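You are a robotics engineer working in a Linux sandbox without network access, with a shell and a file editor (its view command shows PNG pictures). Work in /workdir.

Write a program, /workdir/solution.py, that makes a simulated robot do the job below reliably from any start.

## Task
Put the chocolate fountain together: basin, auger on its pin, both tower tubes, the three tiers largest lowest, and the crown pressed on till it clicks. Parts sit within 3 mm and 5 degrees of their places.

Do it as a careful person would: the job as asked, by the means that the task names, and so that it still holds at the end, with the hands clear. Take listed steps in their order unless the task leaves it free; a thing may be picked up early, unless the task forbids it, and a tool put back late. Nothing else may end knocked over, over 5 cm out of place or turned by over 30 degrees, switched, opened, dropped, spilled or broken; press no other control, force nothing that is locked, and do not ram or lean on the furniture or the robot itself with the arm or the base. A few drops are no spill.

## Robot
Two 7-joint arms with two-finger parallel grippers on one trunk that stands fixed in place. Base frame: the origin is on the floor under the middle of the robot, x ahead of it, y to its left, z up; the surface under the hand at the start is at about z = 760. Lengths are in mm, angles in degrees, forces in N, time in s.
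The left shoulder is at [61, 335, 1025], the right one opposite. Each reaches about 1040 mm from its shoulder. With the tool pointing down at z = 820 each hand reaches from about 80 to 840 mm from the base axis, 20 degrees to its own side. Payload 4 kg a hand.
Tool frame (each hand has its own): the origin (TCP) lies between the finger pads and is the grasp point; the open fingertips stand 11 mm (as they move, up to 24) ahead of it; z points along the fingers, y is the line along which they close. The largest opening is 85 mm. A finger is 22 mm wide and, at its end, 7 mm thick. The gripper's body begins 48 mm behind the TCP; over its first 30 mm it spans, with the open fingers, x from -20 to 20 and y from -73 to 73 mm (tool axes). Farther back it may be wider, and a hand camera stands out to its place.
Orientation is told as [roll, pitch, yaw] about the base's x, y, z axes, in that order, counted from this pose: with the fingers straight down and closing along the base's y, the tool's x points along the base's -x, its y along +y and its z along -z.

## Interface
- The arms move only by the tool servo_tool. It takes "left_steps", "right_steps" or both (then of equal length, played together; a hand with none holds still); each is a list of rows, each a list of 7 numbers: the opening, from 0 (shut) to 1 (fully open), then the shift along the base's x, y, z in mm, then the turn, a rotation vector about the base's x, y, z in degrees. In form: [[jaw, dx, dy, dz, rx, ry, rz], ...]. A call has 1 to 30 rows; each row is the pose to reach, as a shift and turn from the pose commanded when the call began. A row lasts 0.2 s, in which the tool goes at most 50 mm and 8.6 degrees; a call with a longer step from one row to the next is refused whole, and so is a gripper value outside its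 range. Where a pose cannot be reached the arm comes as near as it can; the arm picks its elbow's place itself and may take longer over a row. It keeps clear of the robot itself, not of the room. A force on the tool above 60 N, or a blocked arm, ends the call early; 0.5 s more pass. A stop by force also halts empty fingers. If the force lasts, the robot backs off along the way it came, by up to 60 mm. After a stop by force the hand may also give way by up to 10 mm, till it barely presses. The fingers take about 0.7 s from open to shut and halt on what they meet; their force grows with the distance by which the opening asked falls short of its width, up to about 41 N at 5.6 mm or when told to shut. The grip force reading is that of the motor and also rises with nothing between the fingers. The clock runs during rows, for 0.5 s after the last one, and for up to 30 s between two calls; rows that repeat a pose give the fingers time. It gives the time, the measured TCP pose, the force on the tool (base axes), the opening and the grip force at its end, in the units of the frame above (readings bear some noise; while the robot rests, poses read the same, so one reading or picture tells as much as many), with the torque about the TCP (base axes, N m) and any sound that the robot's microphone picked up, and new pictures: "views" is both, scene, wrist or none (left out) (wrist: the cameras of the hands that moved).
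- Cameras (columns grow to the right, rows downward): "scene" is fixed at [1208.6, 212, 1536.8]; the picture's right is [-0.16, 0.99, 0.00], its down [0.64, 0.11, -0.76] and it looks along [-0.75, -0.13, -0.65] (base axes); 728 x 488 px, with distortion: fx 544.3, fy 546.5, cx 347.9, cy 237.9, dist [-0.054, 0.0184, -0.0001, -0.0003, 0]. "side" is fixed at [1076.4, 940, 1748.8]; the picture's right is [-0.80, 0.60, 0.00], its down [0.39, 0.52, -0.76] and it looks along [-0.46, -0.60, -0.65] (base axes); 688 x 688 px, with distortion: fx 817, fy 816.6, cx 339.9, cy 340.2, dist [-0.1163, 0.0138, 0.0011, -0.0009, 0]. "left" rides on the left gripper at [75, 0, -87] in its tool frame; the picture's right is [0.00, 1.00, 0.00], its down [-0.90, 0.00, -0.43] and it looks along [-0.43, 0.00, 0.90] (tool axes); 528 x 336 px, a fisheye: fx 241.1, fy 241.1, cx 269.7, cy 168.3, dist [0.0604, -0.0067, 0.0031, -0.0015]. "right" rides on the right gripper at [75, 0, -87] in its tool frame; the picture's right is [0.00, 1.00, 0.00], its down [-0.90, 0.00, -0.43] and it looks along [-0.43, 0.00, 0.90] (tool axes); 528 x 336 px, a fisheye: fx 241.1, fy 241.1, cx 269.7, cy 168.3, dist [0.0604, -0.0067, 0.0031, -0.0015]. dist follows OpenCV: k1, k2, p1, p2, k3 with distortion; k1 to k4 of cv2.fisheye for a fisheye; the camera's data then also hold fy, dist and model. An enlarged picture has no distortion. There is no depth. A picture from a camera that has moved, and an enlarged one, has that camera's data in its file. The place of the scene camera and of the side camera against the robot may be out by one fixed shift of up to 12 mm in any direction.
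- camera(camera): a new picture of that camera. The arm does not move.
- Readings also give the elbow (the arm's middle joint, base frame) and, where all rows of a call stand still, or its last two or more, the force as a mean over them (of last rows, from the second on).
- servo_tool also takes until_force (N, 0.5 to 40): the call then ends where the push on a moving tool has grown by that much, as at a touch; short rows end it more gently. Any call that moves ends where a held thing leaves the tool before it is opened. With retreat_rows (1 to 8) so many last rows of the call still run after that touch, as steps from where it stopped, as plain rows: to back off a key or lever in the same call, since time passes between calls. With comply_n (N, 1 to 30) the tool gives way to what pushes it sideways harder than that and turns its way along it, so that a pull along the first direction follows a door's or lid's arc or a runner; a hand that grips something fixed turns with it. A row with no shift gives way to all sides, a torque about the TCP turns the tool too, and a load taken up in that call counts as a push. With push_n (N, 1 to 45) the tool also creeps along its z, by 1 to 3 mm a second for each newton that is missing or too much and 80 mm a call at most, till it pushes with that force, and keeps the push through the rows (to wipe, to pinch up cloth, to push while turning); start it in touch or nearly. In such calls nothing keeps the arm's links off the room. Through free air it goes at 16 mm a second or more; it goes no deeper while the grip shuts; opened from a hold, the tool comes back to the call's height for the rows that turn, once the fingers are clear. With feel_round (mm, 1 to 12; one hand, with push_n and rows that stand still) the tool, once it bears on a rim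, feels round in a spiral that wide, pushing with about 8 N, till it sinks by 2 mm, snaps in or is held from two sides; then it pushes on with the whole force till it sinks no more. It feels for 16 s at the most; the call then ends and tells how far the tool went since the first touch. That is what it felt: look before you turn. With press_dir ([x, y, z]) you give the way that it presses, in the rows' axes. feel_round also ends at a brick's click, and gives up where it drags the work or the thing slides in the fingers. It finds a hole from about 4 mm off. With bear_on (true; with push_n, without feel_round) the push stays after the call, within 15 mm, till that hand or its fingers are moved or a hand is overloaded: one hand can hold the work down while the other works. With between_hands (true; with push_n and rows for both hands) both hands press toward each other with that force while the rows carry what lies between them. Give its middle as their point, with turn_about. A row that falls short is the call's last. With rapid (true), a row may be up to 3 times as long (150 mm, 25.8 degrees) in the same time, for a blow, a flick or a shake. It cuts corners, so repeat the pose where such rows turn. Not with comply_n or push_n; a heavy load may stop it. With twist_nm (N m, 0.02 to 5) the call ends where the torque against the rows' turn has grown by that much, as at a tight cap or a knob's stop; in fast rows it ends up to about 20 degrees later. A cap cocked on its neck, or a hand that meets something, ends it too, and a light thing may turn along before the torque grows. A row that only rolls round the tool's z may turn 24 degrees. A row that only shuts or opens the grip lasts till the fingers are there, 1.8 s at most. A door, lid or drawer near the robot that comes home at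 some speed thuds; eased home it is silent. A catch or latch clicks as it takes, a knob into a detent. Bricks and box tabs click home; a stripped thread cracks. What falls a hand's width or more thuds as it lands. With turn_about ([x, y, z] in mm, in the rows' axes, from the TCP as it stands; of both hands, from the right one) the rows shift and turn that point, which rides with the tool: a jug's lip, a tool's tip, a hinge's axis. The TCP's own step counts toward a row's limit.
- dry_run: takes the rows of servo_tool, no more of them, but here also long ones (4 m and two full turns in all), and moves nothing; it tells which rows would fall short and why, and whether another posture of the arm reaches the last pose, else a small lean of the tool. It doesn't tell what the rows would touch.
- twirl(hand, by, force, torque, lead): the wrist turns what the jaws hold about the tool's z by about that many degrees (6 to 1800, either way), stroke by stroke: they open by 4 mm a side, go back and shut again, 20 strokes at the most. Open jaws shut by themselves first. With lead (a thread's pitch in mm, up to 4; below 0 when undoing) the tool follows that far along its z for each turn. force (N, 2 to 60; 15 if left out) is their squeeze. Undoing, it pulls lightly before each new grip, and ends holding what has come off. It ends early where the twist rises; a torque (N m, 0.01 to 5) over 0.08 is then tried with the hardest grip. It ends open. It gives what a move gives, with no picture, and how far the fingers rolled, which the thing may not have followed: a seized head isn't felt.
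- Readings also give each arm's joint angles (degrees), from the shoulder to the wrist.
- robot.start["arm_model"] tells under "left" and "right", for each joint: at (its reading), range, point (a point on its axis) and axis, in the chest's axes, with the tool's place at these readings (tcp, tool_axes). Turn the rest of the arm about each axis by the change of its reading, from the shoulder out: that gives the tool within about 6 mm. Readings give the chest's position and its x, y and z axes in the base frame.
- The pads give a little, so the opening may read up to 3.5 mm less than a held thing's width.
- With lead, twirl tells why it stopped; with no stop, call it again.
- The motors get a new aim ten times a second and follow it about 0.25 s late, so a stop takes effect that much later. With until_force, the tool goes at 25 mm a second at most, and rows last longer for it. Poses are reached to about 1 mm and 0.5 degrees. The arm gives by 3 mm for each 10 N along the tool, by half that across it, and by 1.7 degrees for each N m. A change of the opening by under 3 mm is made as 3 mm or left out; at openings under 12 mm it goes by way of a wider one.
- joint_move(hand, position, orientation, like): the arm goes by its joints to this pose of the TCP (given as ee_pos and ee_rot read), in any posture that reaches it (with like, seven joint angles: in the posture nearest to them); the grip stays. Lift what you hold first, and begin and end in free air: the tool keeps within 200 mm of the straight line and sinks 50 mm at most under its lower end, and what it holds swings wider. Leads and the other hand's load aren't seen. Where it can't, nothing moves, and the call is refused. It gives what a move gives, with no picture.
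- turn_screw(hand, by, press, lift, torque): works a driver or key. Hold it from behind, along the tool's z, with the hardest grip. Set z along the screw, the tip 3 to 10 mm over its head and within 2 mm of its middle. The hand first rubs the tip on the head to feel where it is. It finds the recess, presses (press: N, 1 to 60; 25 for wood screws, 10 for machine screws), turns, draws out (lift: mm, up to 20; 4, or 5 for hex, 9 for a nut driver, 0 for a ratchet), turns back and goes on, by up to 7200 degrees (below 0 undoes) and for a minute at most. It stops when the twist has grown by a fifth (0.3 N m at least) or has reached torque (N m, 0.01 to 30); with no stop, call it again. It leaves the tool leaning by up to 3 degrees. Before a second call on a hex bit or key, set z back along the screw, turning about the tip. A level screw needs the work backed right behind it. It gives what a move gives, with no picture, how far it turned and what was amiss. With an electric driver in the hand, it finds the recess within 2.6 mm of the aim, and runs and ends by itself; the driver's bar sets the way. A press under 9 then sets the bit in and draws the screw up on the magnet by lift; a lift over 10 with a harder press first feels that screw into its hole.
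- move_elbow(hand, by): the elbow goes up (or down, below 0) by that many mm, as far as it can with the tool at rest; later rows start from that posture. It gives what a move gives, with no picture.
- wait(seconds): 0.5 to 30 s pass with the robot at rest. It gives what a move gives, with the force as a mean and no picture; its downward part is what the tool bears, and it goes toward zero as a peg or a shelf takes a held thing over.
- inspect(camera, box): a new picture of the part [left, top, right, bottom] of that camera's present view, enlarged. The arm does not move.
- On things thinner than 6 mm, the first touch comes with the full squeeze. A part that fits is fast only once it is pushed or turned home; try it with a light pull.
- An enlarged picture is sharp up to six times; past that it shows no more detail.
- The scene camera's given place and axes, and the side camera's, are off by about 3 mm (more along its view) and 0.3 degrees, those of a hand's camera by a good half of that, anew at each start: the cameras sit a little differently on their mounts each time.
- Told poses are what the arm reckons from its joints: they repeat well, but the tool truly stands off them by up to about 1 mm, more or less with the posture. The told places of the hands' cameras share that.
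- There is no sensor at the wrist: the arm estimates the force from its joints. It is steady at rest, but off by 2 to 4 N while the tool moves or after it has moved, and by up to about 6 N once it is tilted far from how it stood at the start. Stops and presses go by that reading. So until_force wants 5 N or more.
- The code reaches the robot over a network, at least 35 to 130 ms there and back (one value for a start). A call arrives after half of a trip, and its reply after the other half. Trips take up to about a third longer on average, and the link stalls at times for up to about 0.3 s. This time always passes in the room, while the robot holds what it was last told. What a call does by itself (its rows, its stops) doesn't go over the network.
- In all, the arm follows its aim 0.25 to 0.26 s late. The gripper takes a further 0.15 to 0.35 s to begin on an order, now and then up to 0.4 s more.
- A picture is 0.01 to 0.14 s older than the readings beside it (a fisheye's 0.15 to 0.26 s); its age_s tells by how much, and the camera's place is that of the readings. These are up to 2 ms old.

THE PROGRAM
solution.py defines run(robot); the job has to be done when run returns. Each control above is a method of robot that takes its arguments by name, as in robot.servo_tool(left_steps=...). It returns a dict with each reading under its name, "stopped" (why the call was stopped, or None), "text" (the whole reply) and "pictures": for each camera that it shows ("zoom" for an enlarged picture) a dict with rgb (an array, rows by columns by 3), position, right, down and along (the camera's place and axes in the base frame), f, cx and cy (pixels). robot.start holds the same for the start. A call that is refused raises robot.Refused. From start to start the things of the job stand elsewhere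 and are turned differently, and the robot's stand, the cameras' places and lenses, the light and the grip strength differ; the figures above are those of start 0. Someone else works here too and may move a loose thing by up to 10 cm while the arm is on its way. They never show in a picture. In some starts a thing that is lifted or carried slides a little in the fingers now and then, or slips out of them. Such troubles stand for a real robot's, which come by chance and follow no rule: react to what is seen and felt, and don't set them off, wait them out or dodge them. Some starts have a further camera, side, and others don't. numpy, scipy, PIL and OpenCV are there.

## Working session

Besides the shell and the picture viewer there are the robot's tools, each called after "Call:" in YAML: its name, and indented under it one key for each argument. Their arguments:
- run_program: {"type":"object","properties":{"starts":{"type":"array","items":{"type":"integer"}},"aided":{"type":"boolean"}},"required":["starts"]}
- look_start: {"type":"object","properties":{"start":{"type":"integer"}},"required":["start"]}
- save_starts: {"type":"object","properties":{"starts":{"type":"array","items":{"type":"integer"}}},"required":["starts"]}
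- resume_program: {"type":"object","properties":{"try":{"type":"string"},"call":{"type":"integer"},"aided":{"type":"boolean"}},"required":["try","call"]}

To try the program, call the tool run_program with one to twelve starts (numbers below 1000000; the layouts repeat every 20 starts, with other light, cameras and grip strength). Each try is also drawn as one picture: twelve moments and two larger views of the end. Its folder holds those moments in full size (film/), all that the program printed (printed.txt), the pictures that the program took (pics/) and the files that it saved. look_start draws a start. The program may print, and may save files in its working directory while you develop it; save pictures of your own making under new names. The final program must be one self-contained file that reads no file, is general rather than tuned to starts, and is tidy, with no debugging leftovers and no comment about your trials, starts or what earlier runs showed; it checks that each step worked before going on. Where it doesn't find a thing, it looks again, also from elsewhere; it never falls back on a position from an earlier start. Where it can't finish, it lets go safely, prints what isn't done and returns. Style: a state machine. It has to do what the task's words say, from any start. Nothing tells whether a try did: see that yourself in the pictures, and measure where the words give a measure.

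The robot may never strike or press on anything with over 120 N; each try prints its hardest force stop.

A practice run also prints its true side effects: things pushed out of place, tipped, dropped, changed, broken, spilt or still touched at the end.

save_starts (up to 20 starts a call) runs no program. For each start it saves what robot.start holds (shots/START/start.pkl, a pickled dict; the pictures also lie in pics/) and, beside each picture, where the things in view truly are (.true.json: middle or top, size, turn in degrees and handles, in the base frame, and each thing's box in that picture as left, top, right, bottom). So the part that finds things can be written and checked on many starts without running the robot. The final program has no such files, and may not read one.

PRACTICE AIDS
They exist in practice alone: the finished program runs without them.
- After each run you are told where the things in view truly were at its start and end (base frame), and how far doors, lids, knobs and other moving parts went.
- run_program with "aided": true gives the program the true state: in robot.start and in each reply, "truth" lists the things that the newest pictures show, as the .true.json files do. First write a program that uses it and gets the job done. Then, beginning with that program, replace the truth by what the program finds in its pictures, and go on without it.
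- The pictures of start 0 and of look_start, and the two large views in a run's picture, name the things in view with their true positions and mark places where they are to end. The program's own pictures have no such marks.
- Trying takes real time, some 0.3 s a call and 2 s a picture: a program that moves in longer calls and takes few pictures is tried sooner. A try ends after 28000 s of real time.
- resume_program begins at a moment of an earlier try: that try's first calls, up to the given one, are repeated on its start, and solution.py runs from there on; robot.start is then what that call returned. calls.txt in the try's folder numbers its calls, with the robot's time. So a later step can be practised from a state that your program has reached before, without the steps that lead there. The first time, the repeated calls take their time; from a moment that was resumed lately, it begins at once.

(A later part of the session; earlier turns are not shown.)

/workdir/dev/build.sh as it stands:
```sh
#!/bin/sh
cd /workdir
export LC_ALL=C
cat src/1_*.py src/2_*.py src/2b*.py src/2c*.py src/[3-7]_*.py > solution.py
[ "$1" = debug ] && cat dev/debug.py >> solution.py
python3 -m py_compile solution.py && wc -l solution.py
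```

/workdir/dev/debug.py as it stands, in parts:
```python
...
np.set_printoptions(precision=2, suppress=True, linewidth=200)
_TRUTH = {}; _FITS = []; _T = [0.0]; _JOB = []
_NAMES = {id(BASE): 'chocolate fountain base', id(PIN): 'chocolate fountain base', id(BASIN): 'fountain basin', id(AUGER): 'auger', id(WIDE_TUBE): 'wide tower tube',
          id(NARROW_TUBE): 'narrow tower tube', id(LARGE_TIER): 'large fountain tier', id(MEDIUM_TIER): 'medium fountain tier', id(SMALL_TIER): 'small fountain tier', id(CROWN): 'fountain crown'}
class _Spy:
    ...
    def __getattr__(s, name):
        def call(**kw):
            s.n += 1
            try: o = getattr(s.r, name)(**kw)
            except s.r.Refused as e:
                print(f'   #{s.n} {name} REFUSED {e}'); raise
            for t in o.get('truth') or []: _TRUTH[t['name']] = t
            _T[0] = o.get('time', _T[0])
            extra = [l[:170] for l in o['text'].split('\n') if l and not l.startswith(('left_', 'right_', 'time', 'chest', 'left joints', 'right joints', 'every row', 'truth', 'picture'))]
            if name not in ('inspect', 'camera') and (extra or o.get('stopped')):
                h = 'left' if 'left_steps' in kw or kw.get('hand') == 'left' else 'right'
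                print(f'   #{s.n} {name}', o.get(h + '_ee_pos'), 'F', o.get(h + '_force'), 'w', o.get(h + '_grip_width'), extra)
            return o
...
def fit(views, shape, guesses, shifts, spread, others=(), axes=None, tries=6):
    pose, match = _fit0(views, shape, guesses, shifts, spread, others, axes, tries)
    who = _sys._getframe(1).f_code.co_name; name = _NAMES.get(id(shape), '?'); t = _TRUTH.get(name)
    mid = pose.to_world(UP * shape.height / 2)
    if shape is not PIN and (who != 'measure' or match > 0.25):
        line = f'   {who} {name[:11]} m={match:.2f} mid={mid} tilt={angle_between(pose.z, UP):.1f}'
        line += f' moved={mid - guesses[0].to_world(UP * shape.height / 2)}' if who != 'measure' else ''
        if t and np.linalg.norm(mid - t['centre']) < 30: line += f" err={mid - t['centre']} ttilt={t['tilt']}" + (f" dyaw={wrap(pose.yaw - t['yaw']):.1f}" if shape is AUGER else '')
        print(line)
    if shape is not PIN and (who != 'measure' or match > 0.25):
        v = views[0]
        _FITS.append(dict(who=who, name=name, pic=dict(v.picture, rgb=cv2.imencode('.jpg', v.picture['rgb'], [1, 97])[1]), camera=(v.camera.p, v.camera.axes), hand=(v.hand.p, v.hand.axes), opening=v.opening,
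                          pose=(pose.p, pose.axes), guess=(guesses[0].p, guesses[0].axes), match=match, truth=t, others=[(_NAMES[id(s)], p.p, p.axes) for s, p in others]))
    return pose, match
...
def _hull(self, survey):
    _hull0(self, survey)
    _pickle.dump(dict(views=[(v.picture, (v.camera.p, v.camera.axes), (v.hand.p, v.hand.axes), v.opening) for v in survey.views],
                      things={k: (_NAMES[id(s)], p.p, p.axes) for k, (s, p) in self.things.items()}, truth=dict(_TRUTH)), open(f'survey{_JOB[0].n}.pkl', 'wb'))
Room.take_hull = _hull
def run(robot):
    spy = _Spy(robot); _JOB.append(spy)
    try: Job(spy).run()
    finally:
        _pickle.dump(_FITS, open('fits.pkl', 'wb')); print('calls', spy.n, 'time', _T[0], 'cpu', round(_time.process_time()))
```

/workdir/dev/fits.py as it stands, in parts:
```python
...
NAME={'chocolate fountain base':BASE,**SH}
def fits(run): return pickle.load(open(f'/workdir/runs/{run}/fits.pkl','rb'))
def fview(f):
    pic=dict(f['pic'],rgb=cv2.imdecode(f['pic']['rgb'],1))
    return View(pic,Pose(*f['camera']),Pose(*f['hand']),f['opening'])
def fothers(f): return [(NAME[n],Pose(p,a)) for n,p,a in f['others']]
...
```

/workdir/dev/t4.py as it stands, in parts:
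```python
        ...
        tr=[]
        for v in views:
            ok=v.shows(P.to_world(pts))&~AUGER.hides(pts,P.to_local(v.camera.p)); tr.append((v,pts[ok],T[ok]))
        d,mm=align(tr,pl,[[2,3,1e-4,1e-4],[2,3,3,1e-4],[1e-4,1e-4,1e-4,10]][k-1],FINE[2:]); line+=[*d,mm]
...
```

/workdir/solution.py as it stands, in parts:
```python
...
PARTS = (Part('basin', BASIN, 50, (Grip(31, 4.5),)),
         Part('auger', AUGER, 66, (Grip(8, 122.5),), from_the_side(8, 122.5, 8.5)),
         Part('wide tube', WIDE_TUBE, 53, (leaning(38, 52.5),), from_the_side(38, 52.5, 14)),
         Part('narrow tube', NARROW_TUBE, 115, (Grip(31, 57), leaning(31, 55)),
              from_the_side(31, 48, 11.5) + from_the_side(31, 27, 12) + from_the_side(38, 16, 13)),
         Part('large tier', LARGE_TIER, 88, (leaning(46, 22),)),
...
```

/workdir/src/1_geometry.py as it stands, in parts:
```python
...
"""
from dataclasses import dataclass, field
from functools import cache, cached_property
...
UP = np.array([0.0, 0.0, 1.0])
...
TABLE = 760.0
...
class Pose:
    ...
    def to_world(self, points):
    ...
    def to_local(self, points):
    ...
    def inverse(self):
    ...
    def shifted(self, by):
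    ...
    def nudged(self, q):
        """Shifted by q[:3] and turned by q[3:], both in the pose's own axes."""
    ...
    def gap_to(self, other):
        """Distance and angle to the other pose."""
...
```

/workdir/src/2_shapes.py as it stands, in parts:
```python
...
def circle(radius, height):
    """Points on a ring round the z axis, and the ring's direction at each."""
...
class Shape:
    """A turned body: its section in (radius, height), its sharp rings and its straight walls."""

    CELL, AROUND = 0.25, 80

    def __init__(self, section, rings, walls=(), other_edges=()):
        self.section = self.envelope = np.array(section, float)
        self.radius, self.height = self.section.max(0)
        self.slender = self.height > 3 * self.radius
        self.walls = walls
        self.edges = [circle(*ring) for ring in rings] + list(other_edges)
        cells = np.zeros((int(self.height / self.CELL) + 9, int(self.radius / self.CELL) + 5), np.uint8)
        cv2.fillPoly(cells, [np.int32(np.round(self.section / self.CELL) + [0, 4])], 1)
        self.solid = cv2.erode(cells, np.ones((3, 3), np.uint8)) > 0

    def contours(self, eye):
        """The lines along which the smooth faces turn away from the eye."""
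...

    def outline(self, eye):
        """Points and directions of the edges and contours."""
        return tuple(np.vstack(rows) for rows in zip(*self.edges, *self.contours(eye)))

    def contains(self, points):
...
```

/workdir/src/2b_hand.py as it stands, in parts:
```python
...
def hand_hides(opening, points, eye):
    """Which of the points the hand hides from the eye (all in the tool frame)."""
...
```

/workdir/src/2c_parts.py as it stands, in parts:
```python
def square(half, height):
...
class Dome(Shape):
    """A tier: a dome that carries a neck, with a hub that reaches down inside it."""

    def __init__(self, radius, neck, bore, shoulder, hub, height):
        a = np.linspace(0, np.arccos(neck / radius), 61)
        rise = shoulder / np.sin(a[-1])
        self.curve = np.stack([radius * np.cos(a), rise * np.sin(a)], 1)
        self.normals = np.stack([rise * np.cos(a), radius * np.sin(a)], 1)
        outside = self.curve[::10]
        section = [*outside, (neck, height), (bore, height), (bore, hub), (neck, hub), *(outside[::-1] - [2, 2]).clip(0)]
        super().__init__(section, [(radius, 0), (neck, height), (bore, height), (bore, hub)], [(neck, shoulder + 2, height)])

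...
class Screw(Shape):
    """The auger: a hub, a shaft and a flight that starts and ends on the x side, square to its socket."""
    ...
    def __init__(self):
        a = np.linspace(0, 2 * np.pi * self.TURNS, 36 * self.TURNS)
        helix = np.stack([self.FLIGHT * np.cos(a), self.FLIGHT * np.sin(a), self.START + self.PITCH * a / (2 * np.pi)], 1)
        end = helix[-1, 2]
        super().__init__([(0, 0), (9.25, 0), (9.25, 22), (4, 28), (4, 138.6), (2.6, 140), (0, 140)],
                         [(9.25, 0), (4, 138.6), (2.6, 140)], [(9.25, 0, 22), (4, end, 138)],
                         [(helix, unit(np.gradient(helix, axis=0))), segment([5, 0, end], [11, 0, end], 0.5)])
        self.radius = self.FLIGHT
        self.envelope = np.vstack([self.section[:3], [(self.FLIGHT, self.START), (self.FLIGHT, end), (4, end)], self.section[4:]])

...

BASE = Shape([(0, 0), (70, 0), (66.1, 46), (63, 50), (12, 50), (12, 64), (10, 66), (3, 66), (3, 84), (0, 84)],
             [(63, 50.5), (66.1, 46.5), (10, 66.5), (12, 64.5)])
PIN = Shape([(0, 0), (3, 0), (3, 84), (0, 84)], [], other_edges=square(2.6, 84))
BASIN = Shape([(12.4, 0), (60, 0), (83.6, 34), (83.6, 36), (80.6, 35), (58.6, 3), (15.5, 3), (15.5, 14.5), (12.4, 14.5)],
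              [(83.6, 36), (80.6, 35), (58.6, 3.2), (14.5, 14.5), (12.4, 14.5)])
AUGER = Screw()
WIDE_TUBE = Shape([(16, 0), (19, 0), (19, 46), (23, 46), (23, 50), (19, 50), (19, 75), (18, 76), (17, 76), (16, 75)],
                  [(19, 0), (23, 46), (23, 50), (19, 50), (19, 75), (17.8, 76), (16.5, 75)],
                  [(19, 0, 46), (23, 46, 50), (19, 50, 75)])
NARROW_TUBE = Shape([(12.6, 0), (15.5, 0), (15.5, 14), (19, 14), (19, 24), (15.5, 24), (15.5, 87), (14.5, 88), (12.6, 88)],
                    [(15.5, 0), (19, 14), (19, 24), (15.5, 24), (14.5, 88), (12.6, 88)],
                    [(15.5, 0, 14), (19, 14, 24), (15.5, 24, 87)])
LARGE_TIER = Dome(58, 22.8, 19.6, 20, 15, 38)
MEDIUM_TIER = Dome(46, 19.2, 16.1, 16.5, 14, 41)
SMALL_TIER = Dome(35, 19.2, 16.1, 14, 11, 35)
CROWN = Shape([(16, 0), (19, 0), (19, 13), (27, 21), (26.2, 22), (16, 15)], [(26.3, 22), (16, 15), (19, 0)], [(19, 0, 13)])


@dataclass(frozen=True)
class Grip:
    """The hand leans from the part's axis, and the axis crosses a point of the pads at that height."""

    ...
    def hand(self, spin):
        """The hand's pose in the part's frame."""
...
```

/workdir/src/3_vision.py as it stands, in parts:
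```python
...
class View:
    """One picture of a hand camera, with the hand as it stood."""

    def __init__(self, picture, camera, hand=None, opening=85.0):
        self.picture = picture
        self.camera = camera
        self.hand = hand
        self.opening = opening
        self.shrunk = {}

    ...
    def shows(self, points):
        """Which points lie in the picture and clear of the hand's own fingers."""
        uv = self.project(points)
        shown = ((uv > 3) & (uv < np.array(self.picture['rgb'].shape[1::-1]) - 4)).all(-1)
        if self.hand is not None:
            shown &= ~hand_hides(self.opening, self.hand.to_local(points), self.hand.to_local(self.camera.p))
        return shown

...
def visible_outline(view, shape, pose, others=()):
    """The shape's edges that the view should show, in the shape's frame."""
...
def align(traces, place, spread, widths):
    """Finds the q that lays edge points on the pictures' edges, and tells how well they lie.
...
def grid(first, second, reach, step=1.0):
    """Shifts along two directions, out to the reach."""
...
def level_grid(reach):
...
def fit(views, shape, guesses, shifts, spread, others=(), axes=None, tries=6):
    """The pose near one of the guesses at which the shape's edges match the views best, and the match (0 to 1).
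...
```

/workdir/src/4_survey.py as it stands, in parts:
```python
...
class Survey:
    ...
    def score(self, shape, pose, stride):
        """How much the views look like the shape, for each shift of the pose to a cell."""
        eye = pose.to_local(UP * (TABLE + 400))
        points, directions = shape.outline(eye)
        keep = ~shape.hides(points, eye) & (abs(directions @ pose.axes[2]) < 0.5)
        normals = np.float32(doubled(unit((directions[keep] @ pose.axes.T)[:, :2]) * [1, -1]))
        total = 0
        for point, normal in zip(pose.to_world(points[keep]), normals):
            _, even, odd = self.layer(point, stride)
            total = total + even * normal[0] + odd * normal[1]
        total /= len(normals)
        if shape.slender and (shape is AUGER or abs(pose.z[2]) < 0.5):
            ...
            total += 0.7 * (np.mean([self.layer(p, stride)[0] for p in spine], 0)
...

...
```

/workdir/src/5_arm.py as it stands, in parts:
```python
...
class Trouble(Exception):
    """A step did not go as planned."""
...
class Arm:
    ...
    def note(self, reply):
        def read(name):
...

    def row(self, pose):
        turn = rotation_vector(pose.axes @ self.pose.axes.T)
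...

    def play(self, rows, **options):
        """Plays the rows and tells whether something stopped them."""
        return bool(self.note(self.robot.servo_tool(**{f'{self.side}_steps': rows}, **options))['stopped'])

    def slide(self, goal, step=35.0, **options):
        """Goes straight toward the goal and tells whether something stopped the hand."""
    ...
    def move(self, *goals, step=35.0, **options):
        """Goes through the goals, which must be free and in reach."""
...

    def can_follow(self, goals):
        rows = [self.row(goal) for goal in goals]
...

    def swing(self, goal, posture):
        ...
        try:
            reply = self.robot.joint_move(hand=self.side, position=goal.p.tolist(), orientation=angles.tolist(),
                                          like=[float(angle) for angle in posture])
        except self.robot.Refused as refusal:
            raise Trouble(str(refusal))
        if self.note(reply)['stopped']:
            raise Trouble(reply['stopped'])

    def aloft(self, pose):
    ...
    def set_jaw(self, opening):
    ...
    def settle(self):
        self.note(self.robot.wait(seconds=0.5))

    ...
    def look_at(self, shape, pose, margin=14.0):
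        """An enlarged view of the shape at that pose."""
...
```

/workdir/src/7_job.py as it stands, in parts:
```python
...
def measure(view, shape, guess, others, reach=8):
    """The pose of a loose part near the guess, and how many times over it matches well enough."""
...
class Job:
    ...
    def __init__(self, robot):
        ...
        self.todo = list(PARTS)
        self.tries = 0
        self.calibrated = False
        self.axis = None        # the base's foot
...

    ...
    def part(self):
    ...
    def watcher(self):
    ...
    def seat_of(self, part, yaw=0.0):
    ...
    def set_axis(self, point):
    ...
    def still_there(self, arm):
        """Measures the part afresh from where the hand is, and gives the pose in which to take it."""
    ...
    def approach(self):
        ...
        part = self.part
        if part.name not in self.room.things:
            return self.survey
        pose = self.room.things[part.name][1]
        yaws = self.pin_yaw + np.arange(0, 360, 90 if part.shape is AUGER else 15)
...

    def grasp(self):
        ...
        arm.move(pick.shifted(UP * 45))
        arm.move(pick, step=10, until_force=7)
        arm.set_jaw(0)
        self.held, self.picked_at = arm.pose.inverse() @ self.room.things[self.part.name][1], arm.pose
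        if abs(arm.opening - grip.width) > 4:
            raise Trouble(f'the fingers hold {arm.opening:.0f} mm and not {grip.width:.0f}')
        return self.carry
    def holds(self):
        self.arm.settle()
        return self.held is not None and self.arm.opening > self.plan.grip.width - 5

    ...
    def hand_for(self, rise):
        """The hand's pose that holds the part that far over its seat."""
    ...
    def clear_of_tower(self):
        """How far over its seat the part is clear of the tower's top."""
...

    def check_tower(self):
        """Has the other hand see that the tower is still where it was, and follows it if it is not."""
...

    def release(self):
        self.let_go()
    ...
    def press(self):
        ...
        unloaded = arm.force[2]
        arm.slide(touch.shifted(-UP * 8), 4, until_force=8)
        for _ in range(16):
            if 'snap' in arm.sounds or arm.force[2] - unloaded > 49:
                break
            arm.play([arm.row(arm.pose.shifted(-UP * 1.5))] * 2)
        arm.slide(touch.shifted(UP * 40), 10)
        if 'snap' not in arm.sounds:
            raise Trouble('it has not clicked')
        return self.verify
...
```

View /workdir/dev/e1.png

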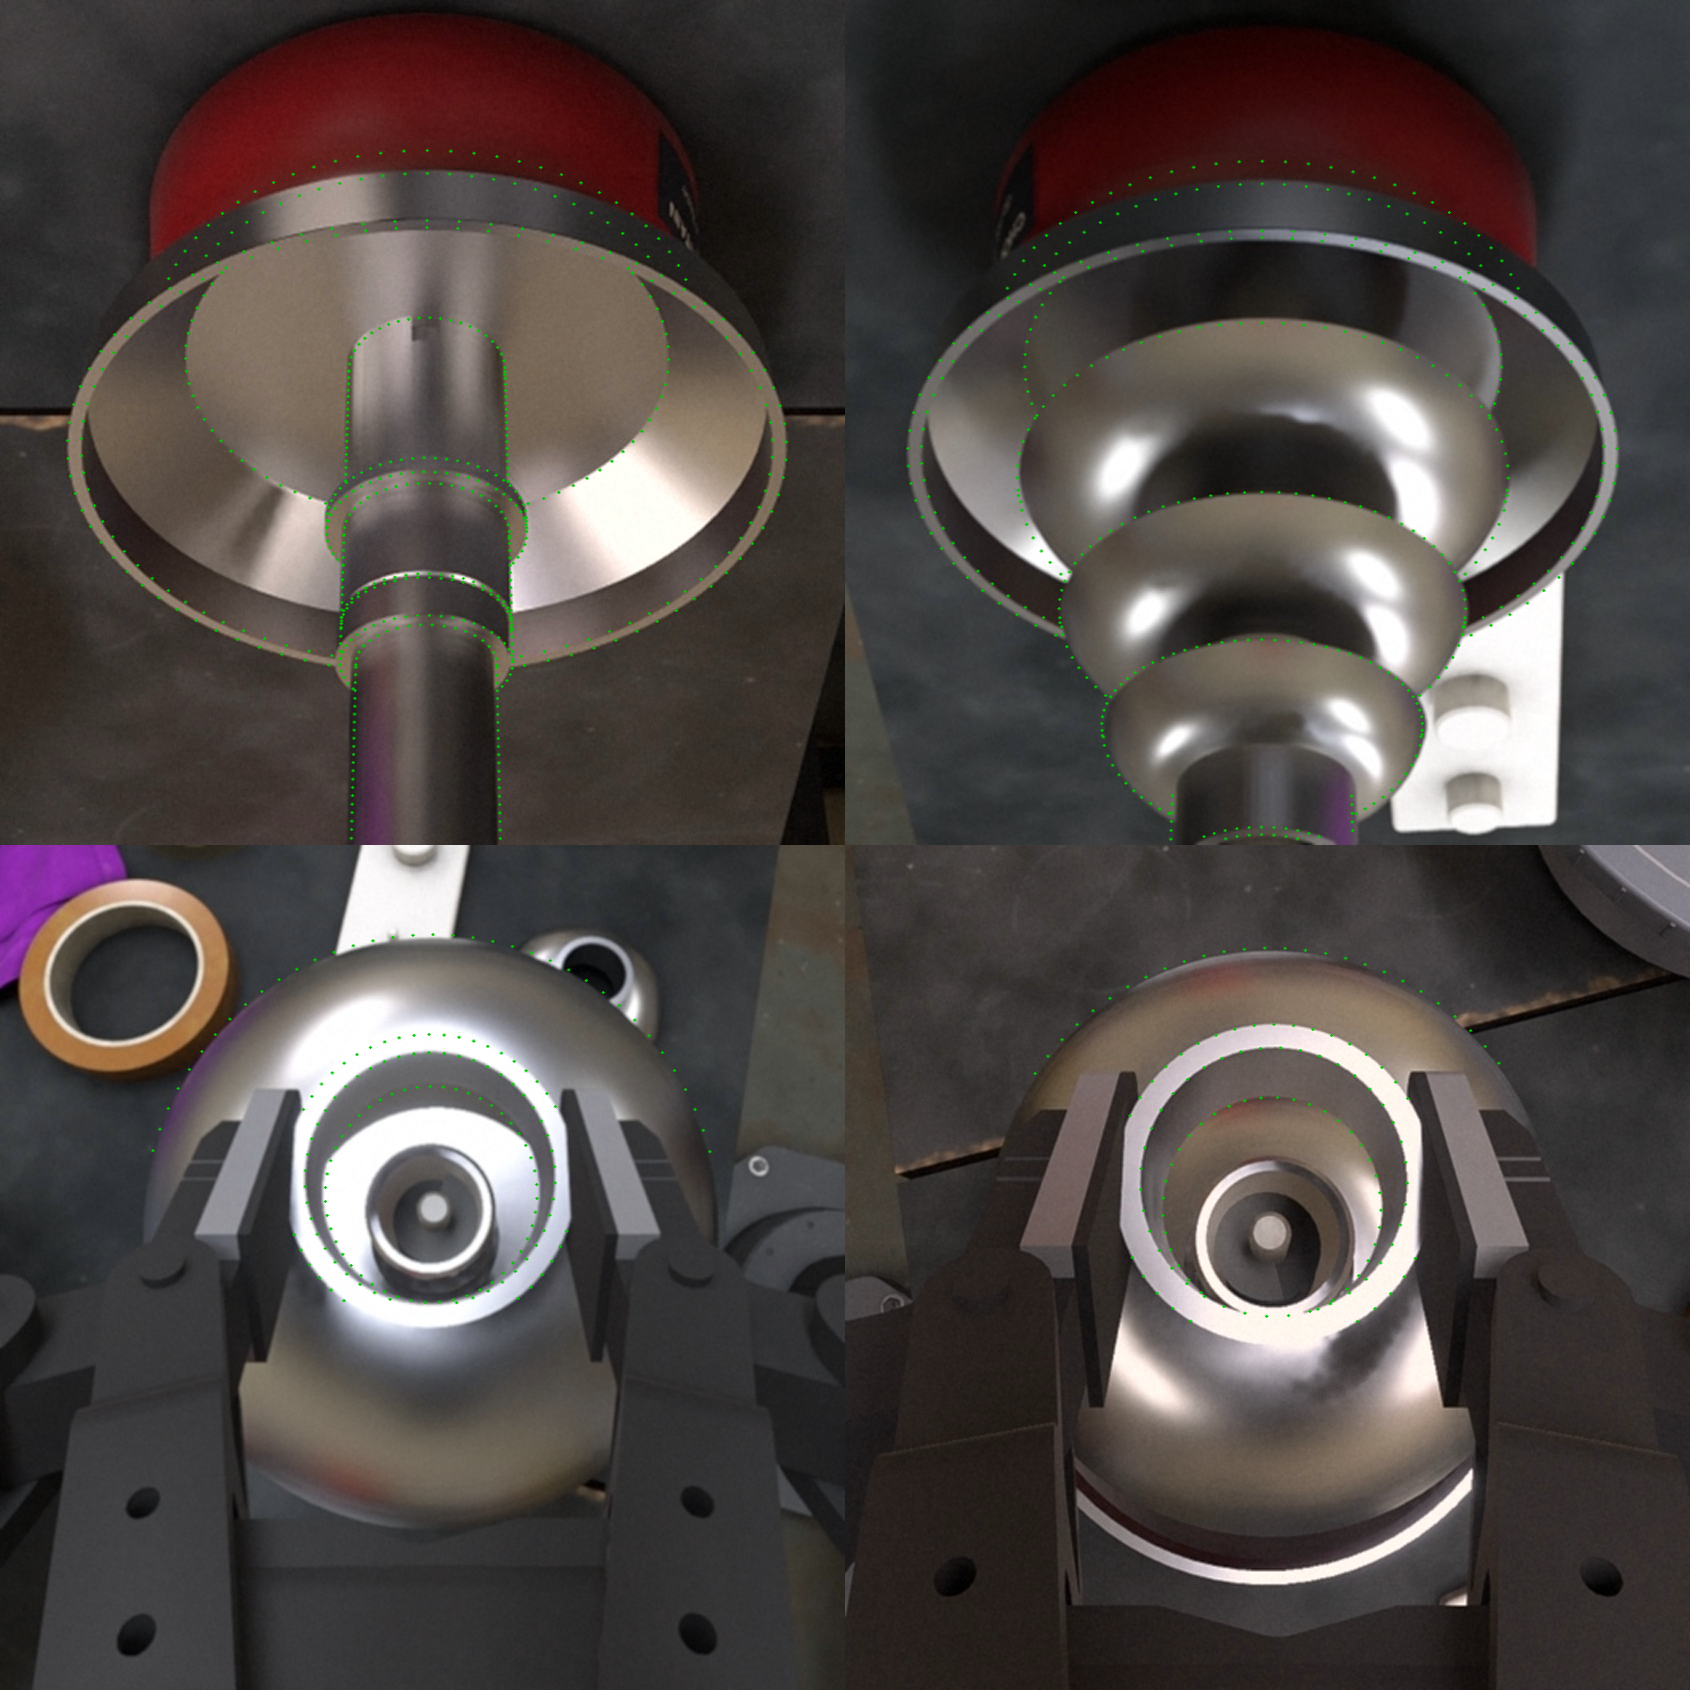

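```bash
cd /workdir; python3 - <<'E'
p='src/2c_parts.py'; s=open(p).read()
s=s.replace('''    def __init__(self, radius, neck, bore, shoulder, hub, height):
        a = np.linspace(0, np.arccos(neck / radius), 61)
        rise = shoulder / np.sin(a[-1])
        self.curve = np.stack([radius * np.cos(a), rise * np.sin(a)], 1)
        self.normals = np.stack([rise * np.cos(a), radius * np.sin(a)], 1)
''','''    def __init__(self, radius, neck, bore, shoulder, hub, height, start=0.2):
        wide = radius / np.cos(start)
        a = np.linspace(start, np.arccos(neck / wide), 61)
        high = shoulder / np.ptp(np.sin(a))
        self.curve = np.stack([wide * np.cos(a), high * (np.sin(a) - np.sin(start))], 1)
        self.normals = np.stack([high * np.cos(a), wide * np.sin(a)], 1)
''')
open(p,'w').write(s)
E
cat > dev/t13.py <<'E'
from fits import *
F=fits('011_start0')
def score(make,p,fs):
    s=make(*p); tot=0
    for f,v,o in fs:
        g=Pose(Pose(*f['pose']).p if f['who']!='check_grip' else f['guess'][0])
        tr=[(v,*visible_outline(v,s,g,o))]
        q,m=align(tr,lambda q,view:g.nudged(q),[.7,.7,.15,.1,.1,0],(1,.7,.5,.35,.25,.2))
        tot+=m
    return tot/len(fs)
def refine(name,make,p,steps,extra=()):
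    fs=[f for f in F if f['name']==name and f['match']>.5]
    seen={}; 
    for f in fs: seen[(f['who'],round(f['camera'][0][2]/20))]=f
    fs=[(f,fview(f),fothers(f)) for f in seen.values()]
    p=np.array(p,float); best=score(make,p,fs); print(name,len(fs),best)
    for scale in (1,.5,.25):
        for it in range(2):
            for k,d in enumerate(steps):
                if not d: continue
                for sg in (1,-1):
                    while True:
                        q=p.copy(); q[k]+=sg*d*scale; sc=score(make,q,fs)
                        if sc>best+1e-4: best,p=sc,q
                        else: break
    print('  ',p,best,flush=True)
w=sys.argv[1]
if w=='a':
  refine('large fountain tier',Dome,[58,22.8,19.6,20,15,38,.2],[.4,.3,.3,2,1,0,.1])
  refine('medium fountain tier',Dome,[46,19.2,16.1,16.5,14,41,.2],[.4,.3,.3,2,1,0,.1])
  refine('small fountain tier',Dome,[35,19.2,16.1,14,11,35,.2],[.4,.3,.3,2,1,0,.1])
else:
  def basin(R,r,band,inner,floor,fz,ho,hi,hz): return Shape([(hi,0),(60,0),(R,band),(R,36),(r,36),(r,inner),(floor,fz),(15.5,fz),(15.5,hz),(hi,hz)],[(R,36),(r,36),(R,band),(r,inner),(floor,fz),(ho,hz),(hi,hz)])
  refine('fountain basin',basin,[83.2,80.3,23,25,58.6,3.2,14.5,12.4,14.5],[.4,.4,1,1,.4,.4,.3,.3,.5])
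  def wide(a,b,c,cz,d,dz,e,ez): return Shape([(c,0),(19,0),(19,46),(23,46),(23,50),(19,50),(19,75),(18,76),(17,76),(c,75)],[(19,0),(e,ez),(23,46),(23,50),(19,50),(d,dz),(a,76),(b,76),(c,cz)],[(19,0,46),(23,46,50),(19,50,75)])
  refine('wide tower tube',wide,[18,17.2,16.2,75,19,75,16.2,0],[.2,.2,.2,.4,.2,.4,.3,0])
  def crown(a,az,b,bz,c,cz,d,e): return Shape([(c,0),(d,0),(d,13),(b,bz),(a,az),(c,cz)],[(a,az),(b,bz),(c,cz),(d,0),(e,0)],[(d,0,13)])
  refine('fountain crown',crown,[26.3,22,27,20.5,16,15,19,16],[.3,0,.3,.5,.3,.5,.3,.3])
  def narrow(a,b,c,cz,d,dz): return Shape([(b,0),(15.5,0),(15.5,14),(19,14),(19,24),(15.5,24),(15.5,87),(a,88),(b,88)],[(15.5,0),(c,14),(c,cz),(15.5,24),(a,88),(b,88),(d,dz)],[(15.5,0,14),(c,14,24),(15.5,24,87)])
  refine('narrow tower tube',narrow,[14.5,12.6,19,24,15.5,86.5],[.2,.2,.3,.5,.2,.5])
E
cd dev; export OMP_NUM_THREADS=1; (python3 t13.py a > a.txt 2>&1 &  python3 t13.py b > b.txt 2>&1; wait); cat a.txt b.txt
```

```text
large fountain tier 5 0.6321311694296201
   [58.  22.8 19.6 30.  18.  38.   0.3] 0.6705401407162901
medium fountain tier 5 0.6940084534019085
   [46.  19.2 16.1 14.  14.5 41.   0.2] 0.7008551949479812
small fountain tier 5 0.6490179761880238
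   [34.9  19.2  16.1  14.5  12.25 35.    0.3 ] 0.701233730561697
fountain basin 6 0.5719990472711455
   [83.6  80.4  21.75 21.   58.6   2.7  14.35 12.4  14.75] 0.8279245880414923
wide tower tube 5 0.5925779169916574
   [18.2  17.25 16.1  74.9  19.15 74.9  16.5   0.  ] 0.7357755875431244
fountain crown 5 0.44090844285009234
   [26.07 22.   26.7  20.25 15.62 14.5  18.77 16.  ] 0.6076135429085676
narrow tower tube 5 0.6956909804912016
   [14.45 12.55 19.07 24.25 15.25 85.88] 0.7293059542663103
```

```bash
cd /workdir; python3 - <<'E'
def sub(p, pairs):
    s=open(p).read()
    for a,b in pairs:
        assert s.count(a)==1,(p,a,s.count(a))
        s=s.replace(a,b)
    open(p,'w').write(s)
sub('src/1_geometry.py',[('dataclass, field','dataclass')])
sub('src/2_shapes.py',[
('''    """A turned body: its section in (radius, height), its sharp rings and its straight walls."""''',
 '''    """A turned body: its section in (radius, height), its straight walls and its sharp rings, plain and fine."""'''),
('walls=(), other_edges=()):','walls=(), fine_rings=(), other_edges=()):'),
('''        self.edges = [circle(*ring) for ring in rings] + list(other_edges)
''','''        self.edges = [circle(*ring) for ring in rings] + list(other_edges)
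        self.fine_edges = [circle(*ring) for ring in fine_rings]
'''),
('''    def outline(self, eye):
        """Points and directions of the edges and contours."""
        return tuple(np.vstack(rows) for rows in zip(*self.edges, *self.contours(eye)))
''','''    def outline(self, eye, fine=True):
        """Points and directions of the edges and contours."""
        lines = self.edges + self.contours(eye) + (self.fine_edges if fine else [])
        return tuple(np.vstack(rows) for rows in zip(*lines))
''')])
p='src/2c_parts.py'; s=open(p).read()
a=s.index('BASE = '); b=s.index('@dataclass(frozen=True)\nclass Grip')
s=s[:a]+'''BASE = Shape([(0, 0), (70, 0), (66.1, 46), (63, 50), (12, 50), (12, 64), (10, 66), (3, 66), (3, 84), (0, 84)],
             [(63, 50.5), (66.1, 46.5), (10, 66.5), (12, 64.5)])
PIN = Shape([(0, 0), (3, 0), (3, 84), (0, 84)], [], other_edges=square(2.6, 84))
BASIN = Shape([(12.4, 0), (60, 0), (83.6, 21.5), (83.6, 36), (80.4, 36), (80.4, 21), (58.6, 2.7), (15.5, 2.7),
               (15.5, 14.7), (12.4, 14.7)],
              [(83.6, 36), (80.4, 36), (58.6, 2.7), (14.4, 14.7), (12.4, 14.7)], fine_rings=[(83.6, 21.5), (80.4, 21)])
AUGER = Screw()
WIDE_TUBE = Shape([(16.2, 0), (19, 0), (19, 46), (23, 46), (23, 50), (19, 50), (19, 75), (18.2, 76), (17.2, 76), (16.2, 75)],
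                  [(19, 0), (23, 46), (23, 50), (19, 50), (19.1, 75), (18.2, 76), (16.2, 75)],
                  [(19, 0, 46), (23, 46, 50), (19, 50, 75)], [(17.2, 76), (16.3, 0)])
NARROW_TUBE = Shape([(12.6, 0), (15.5, 0), (15.5, 14), (19, 14), (19, 24), (15.5, 24), (15.5, 86), (14.5, 88), (12.6, 88)],
                    [(15.5, 0), (19, 14), (19, 24.2), (15.5, 24.2), (14.5, 88), (12.6, 88)],
                    [(15.5, 0, 14), (19, 14, 24), (15.5, 24, 86)], [(15.3, 86), (12.6, 0)])
LARGE_TIER = Dome(58, 22.8, 19.6, 23, 18, 38)
MEDIUM_TIER = Dome(46, 19.2, 16.1, 16.5, 14.5, 41)
SMALL_TIER = Dome(34.9, 19.2, 16.1, 14, 12.2, 35)
CROWN = Shape([(15.8, 0), (18.8, 0), (18.8, 13), (26.8, 20.3), (26.1, 22), (15.7, 14.5)],
              [(26.1, 22), (15.7, 14.5), (18.8, 0)], [(18.8, 0, 13)], [(26.7, 20.3), (15.9, 0)])


'''+s[b:]
open(p,'w').write(s)
sub(p,[
('''hub, height, start=0.2):
        wide = radius / np.cos(start)
        a = np.linspace(start, np.arccos(neck / wide), 61)
''','''hub, height):
        wide = 1.03 * radius
        a = np.linspace(np.arccos(radius / wide), np.arccos(neck / wide), 61)
'''),
('np.sin(a) - np.sin(start)','np.sin(a) - np.sin(a[0])'),
('''[(radius, 0), (neck, height), (bore, height), (bore, hub)], [(neck, shoulder + 2, height)])''',
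 '''[(radius, 0), (neck, height), (bore, height)], [(neck, shoulder + 2, height)], [(bore, hub)])'''),
('''[(9.25, 0, 22), (4, end, 138)],
''','''[(9.25, 0, 22), (4, end, 138)], [],
''')])
sub('src/4_survey.py',[('points, directions = shape.outline(eye)','points, directions = shape.outline(eye, fine=False)')])
sub('src/3_vision.py',[
('''    def __init__(self, picture, camera, hand=None, opening=85.0):
        self.picture = picture
        self.camera = camera
        self.hand = hand
        self.opening = opening
''','''    def __init__(self, picture, camera, hand, opening):
        self.picture = picture
        self.camera = camera
        self.hand = hand
        self.in_the_way = [(hand, opening)]
'''),
('''clear of the hand's own fingers."""''','''clear of the hands."""'''),
('''        if self.hand is not None:
            shown &= ~hand_hides(self.opening, self.hand.to_local(points), self.hand.to_local(self.camera.p))
''','''        for hand, opening in self.in_the_way:
            shown &= ~hand_hides(opening, hand.to_local(points), hand.to_local(self.camera.p))
''')])
sub('src/5_arm.py',[
('''        return bool(self.note(self.robot.servo_tool(**{f'{self.side}_steps': rows}, **options))['stopped'])
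''','''        return bool(self.call('servo_tool', **{f'{self.side}_steps': rows}, **options)['stopped'])
'''),
('''    def row(self, pose):''','''    def call(self, control, **arguments):
        try:
            return self.note(getattr(self.robot, control)(**arguments))
        except self.robot.Refused as refusal:
            raise Trouble(str(refusal)) from refusal

    def row(self, pose):'''),
('''        try:
            reply = self.robot.joint_move(hand=self.side, position=goal.p.tolist(), orientation=angles.tolist(),
                                          like=[float(angle) for angle in posture])
        except self.robot.Refused as refusal:
            raise Trouble(str(refusal))
        if self.note(reply)['stopped']:
''','''        reply = self.call('joint_move', hand=self.side, position=goal.p.tolist(), orientation=angles.tolist(),
                          like=[float(angle) for angle in posture])
        if reply['stopped']:
'''),
("self.note(self.robot.wait(seconds=0.5))","self.call('wait', seconds=0.5)"),
('''    def can_follow(self, goals):''','''    def back_off(self, rise, step=10.0):
        """Goes straight up, also where the parting from a thing ends a call."""
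        goal = self.pose.shifted(UP * rise)
        if self.slide(goal, step):
            self.move(goal, step=step)

    def can_follow(self, goals):''')])
sub('src/7_job.py',[
('''        arm.move(pick, step=10, until_force=7)
        arm.set_jaw(0)
''','''        arm.move(pick, step=10, until_force=7)
        if arm.pose.gap_to(self.still_there(arm))[0] > 4:
            raise Trouble('it is not between the fingers')
        arm.set_jaw(0)
'''),
('''        self.held, self.picked_at = arm.pose''','''        self.descents = 0
        self.held, self.picked_at = arm.pose'''),
("        self.tries = 0\n        self.calibrated","        self.tries = self.descents = 0\n        self.calibrated"),
])
p='src/7_job.py'; s=open(p).read()
a=s.index('    def check_tower'); b=s.index('    def release')
s=s[:a]+'''    def side_view(self, shape, pose):
        """What the other hand sees of the shape, past the working hand."""
        view = self.watcher.look_at(shape, pose)
        view.in_the_way.append((self.arm.pose, self.arm.opening))
        return view

    def check_tower(self):
        """Has the other hand see that the tower is still there, follows it, and tells how far off that hand sees it."""
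        name = 'basin' if self.built else 'base'
        shape, pose = self.room.things[name]
        others = self.room.others(name, self.part.name) + [(self.part.shape, self.arm.pose @ self.held)]
        found, match = fit([self.side_view(shape, pose)], shape, [pose], level_grid(8), [2, 2, 0.5, 0, 0, 0], others)
        if match < 0.25:
            raise Trouble('the tower is no longer where it was')
        if np.linalg.norm(found.p - pose.p) < 4:
            return found.p - pose.p
        self.set_axis(found.p)
        return np.zeros(3)

    def check_grip(self, error):
        """Sees with both hands' cameras how the part sits in the fingers now."""
        arm, shape = self.arm, self.part.shape
        pads, pose = arm.pose @ Pose(self.plan.grip.point), arm.pose @ self.held
        views = [arm.look_at(shape, pose), self.side_view(shape, pose)]
        views[1].camera = views[1].camera.shifted(-error)
        plane, spread = (arm.pose.axes[:, 0], arm.pose.z), [1.5, 0.7, 1.5, 0.3, 1.5, 2]
        swung = [pads.nudged([0, 0, 0, 0, tilt, 0]) @ pads.inverse() @ pose for tilt in range(-24, 25, 4)]
        firm = fit(views, shape, [pose], grid(*plane, 1), spread, axes=arm.pose.axes)
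        slid = fit(views, shape, swung, grid(*plane, 12, 1.2), spread, axes=arm.pose.axes)
        pose, match = slid if slid[1] > firm[1] + 0.04 else firm
        if match < 0.33:
            raise Trouble('it sits badly in the fingers')
        self.held = arm.pose.inverse() @ pose

    def check_hold(self):
        if not self.holds():
            raise Trouble('it has slipped out of the fingers')

    def line_up(self):
        self.check_hold()
        self.check_grip(self.check_tower())
        self.arm.move(self.hand_for(self.clear_of_tower() + 8), step=15)
        return self.lower

    def height_over_seat(self):
        return self.arm.pose.to_world(self.held.p)[2] - self.seat_of(self.part).p[2]

    def sink(self):
        """Lets the part down until it meets something, and tells whether that is its seat."""
        self.arm.slide(self.arm.pose.shifted(-UP * (self.height_over_seat() + 8)), 8, until_force=8)
        self.check_hold()
        return self.height_over_seat() < 2.5

    def lower(self):
        """Lets the part down, feels for the way on where it stops too soon, and lifts it for a new look if that fails."""
        arm = self.arm
        arm.sounds = ''
        if self.sink():
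            return self.release
        for _ in range(2):
            arm.play([arm.row(arm.pose)] * 2, push_n=9, feel_round=4, press_dir=[0, 0, -1])
            if self.sink():
                return self.release
        self.descents += 1
        if self.descents == 3:
            raise Trouble(f'it stops {self.height_over_seat():.0f} mm short of its seat')
        arm.back_off(self.clear_of_tower() + 25 - self.height_over_seat())
        self.plan.yaw += (6, -12)[self.descents - 1] * (self.part.shape is AUGER)
        return self.line_up

    def let_go(self):
        self.arm.set_jaw(self.plan.grip.width + 14)
        self.held = None
        self.arm.back_off(30)

'''+s[b:]
a=s.index('        arm.settle()\n        unloaded'); b=s.index("        if 'snap' not in arm.sounds:\n            raise")
s=s[:a]+'''        arm.slide(touch.shifted(-UP * 8), 4, until_force=8)
        for force in (15, 25, 35, 45, 45):
            if 'snap' not in arm.sounds:
                arm.play([arm.row(arm.pose)] * 12, push_n=force, press_dir=[0, 0, -1])
        arm.back_off(40)
'''+s[b:]
s=s.replace("        if part.name not in self.room.things:\n            return self.survey\n","        if part.name not in self.room.things:\n            return self.survey\n")
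open(p,'w').write(s)
sub('dev/debug.py',[
('''        v = views[0]
        _FITS.append(dict(who=who,''','''      for v in views:
        _FITS.append(dict(who=who, hands=[(h.p, h.axes, o) for h, o in v.in_the_way], n=_JOB[0].n,'''),
('opening=v.opening,','opening=v.in_the_way[0][1],'),
('v.hand.axes), v.opening)','v.hand.axes), v.in_the_way[0][1])'),
("if name not in ('inspect', 'camera') and (extra or o.get('stopped')):","if name not in ('inspect', 'camera') and (extra or o.get('stopped') or 'push_n' in kw):"),
("extra = [l[:170] for l","extra = [l.replace('the force on the tool changed by as much as was asked', 'touch').split('; the commanded')[0][:170] for l"),
("print('calls', spy.n,","print('\\n' * 0 + 'calls', spy.n,"),
])
sub('dev/fits.py',[("    return View(pic,Pose(*f['camera']),Pose(*f['hand']),f['opening'])","    v=View(pic,Pose(*f['camera']),Pose(*f['hand']),f['opening'])\n    if 'hands' in f: v.in_the_way=[(Pose(p,a),o) for p,a,o in f['hands']]\n    return v")])
E
sh dev/build.sh debug; cat > dev/t14.py <<'E'
from fits import *
for f in fits(sys.argv[1]):
    if f['who']=='measure':
        v=fview(f); s=NAME[f['name']]
        p,m=measure(v,s,Pose(*f['pose']),fothers(f)); print(f['name'],round(f['match'],2),round(m*.45,2),p.p-f['pose'][0])
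E
cd dev; python3 t14.py 011_start0 | head -14
```

```text
1411 solution.py
fountain basin 0.91 0.88 [-0.01  0.06 -0.01]
auger 0.59 0.59 [ 0.   -0.01  0.01]
wide tower tube 0.63 0.66 [-0.01  0.21  0.19]
large fountain tier 0.77 0.73 [ 0.01 -0.01 -0.08]
medium fountain tier 0.37 0.32 [ 0.02 -0.02  0.01]
fountain crown 0.26 0.21 [0.13 0.19 0.02]
narrow tower tube 0.26 0.23 [-0.01  0.05 -0.  ]
medium fountain tier 0.81 0.73 [ 0.01  0.   -0.04]
small fountain tier 0.51 0.44 [ 0.   -0.03 -0.  ]
small fountain tier 0.85 0.75 [-0.02 -0.07  0.12]
narrow tower tube 0.78 0.78 [-0.03 -0.06  0.05]
fountain crown 0.78 0.72 [0.14 0.27 0.16]
fountain basin 0.89 0.87 [ 0.01  0.04 -0.04]
large fountain tier 0.82 0.78 [-0.01 -0.01 -0.08]
```

```bash
cd /workdir; python3 - <<'E'
p='dev/debug.py'; s=open(p).read()
s=s.replace("_TRUTH = {};","""import builtins as _b
_LOG = open('log.txt', 'w', buffering=1)
def print(*a):
    _b.print(*a, file=_LOG)
    if _sys._getframe(1).f_code.co_name == 'run': _b.print(*a)
_TRUTH = {};""")
s=s.replace("""    finally:
""","""    finally:
        _verdict(spy)
""")
s=s.replace("def run(robot):","""def _verdict(spy):
    spy.camera(camera='scene')
    b = _TRUTH.get('chocolate fountain base')
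    if not b: return
    out = []
    for p in PARTS:
        t = _TRUTH.get(_NAMES[id(p.shape)]); d = np.array(t['centre']) - [*b['centre'][:2], TABLE + p.seat + p.shape.height / 2]
        if np.hypot(*d[:2]) > 2.5 or abs(d[2]) > 1.6 or t['tilt'] > 3: out.append(f"{p.name} {d} {t['tilt']}")
    print('VERDICT', out or 'ok')
def run(robot):""")
open(p,'w').write(s)
E
sh dev/build.sh debug
```

```text
1426 solution.py
```

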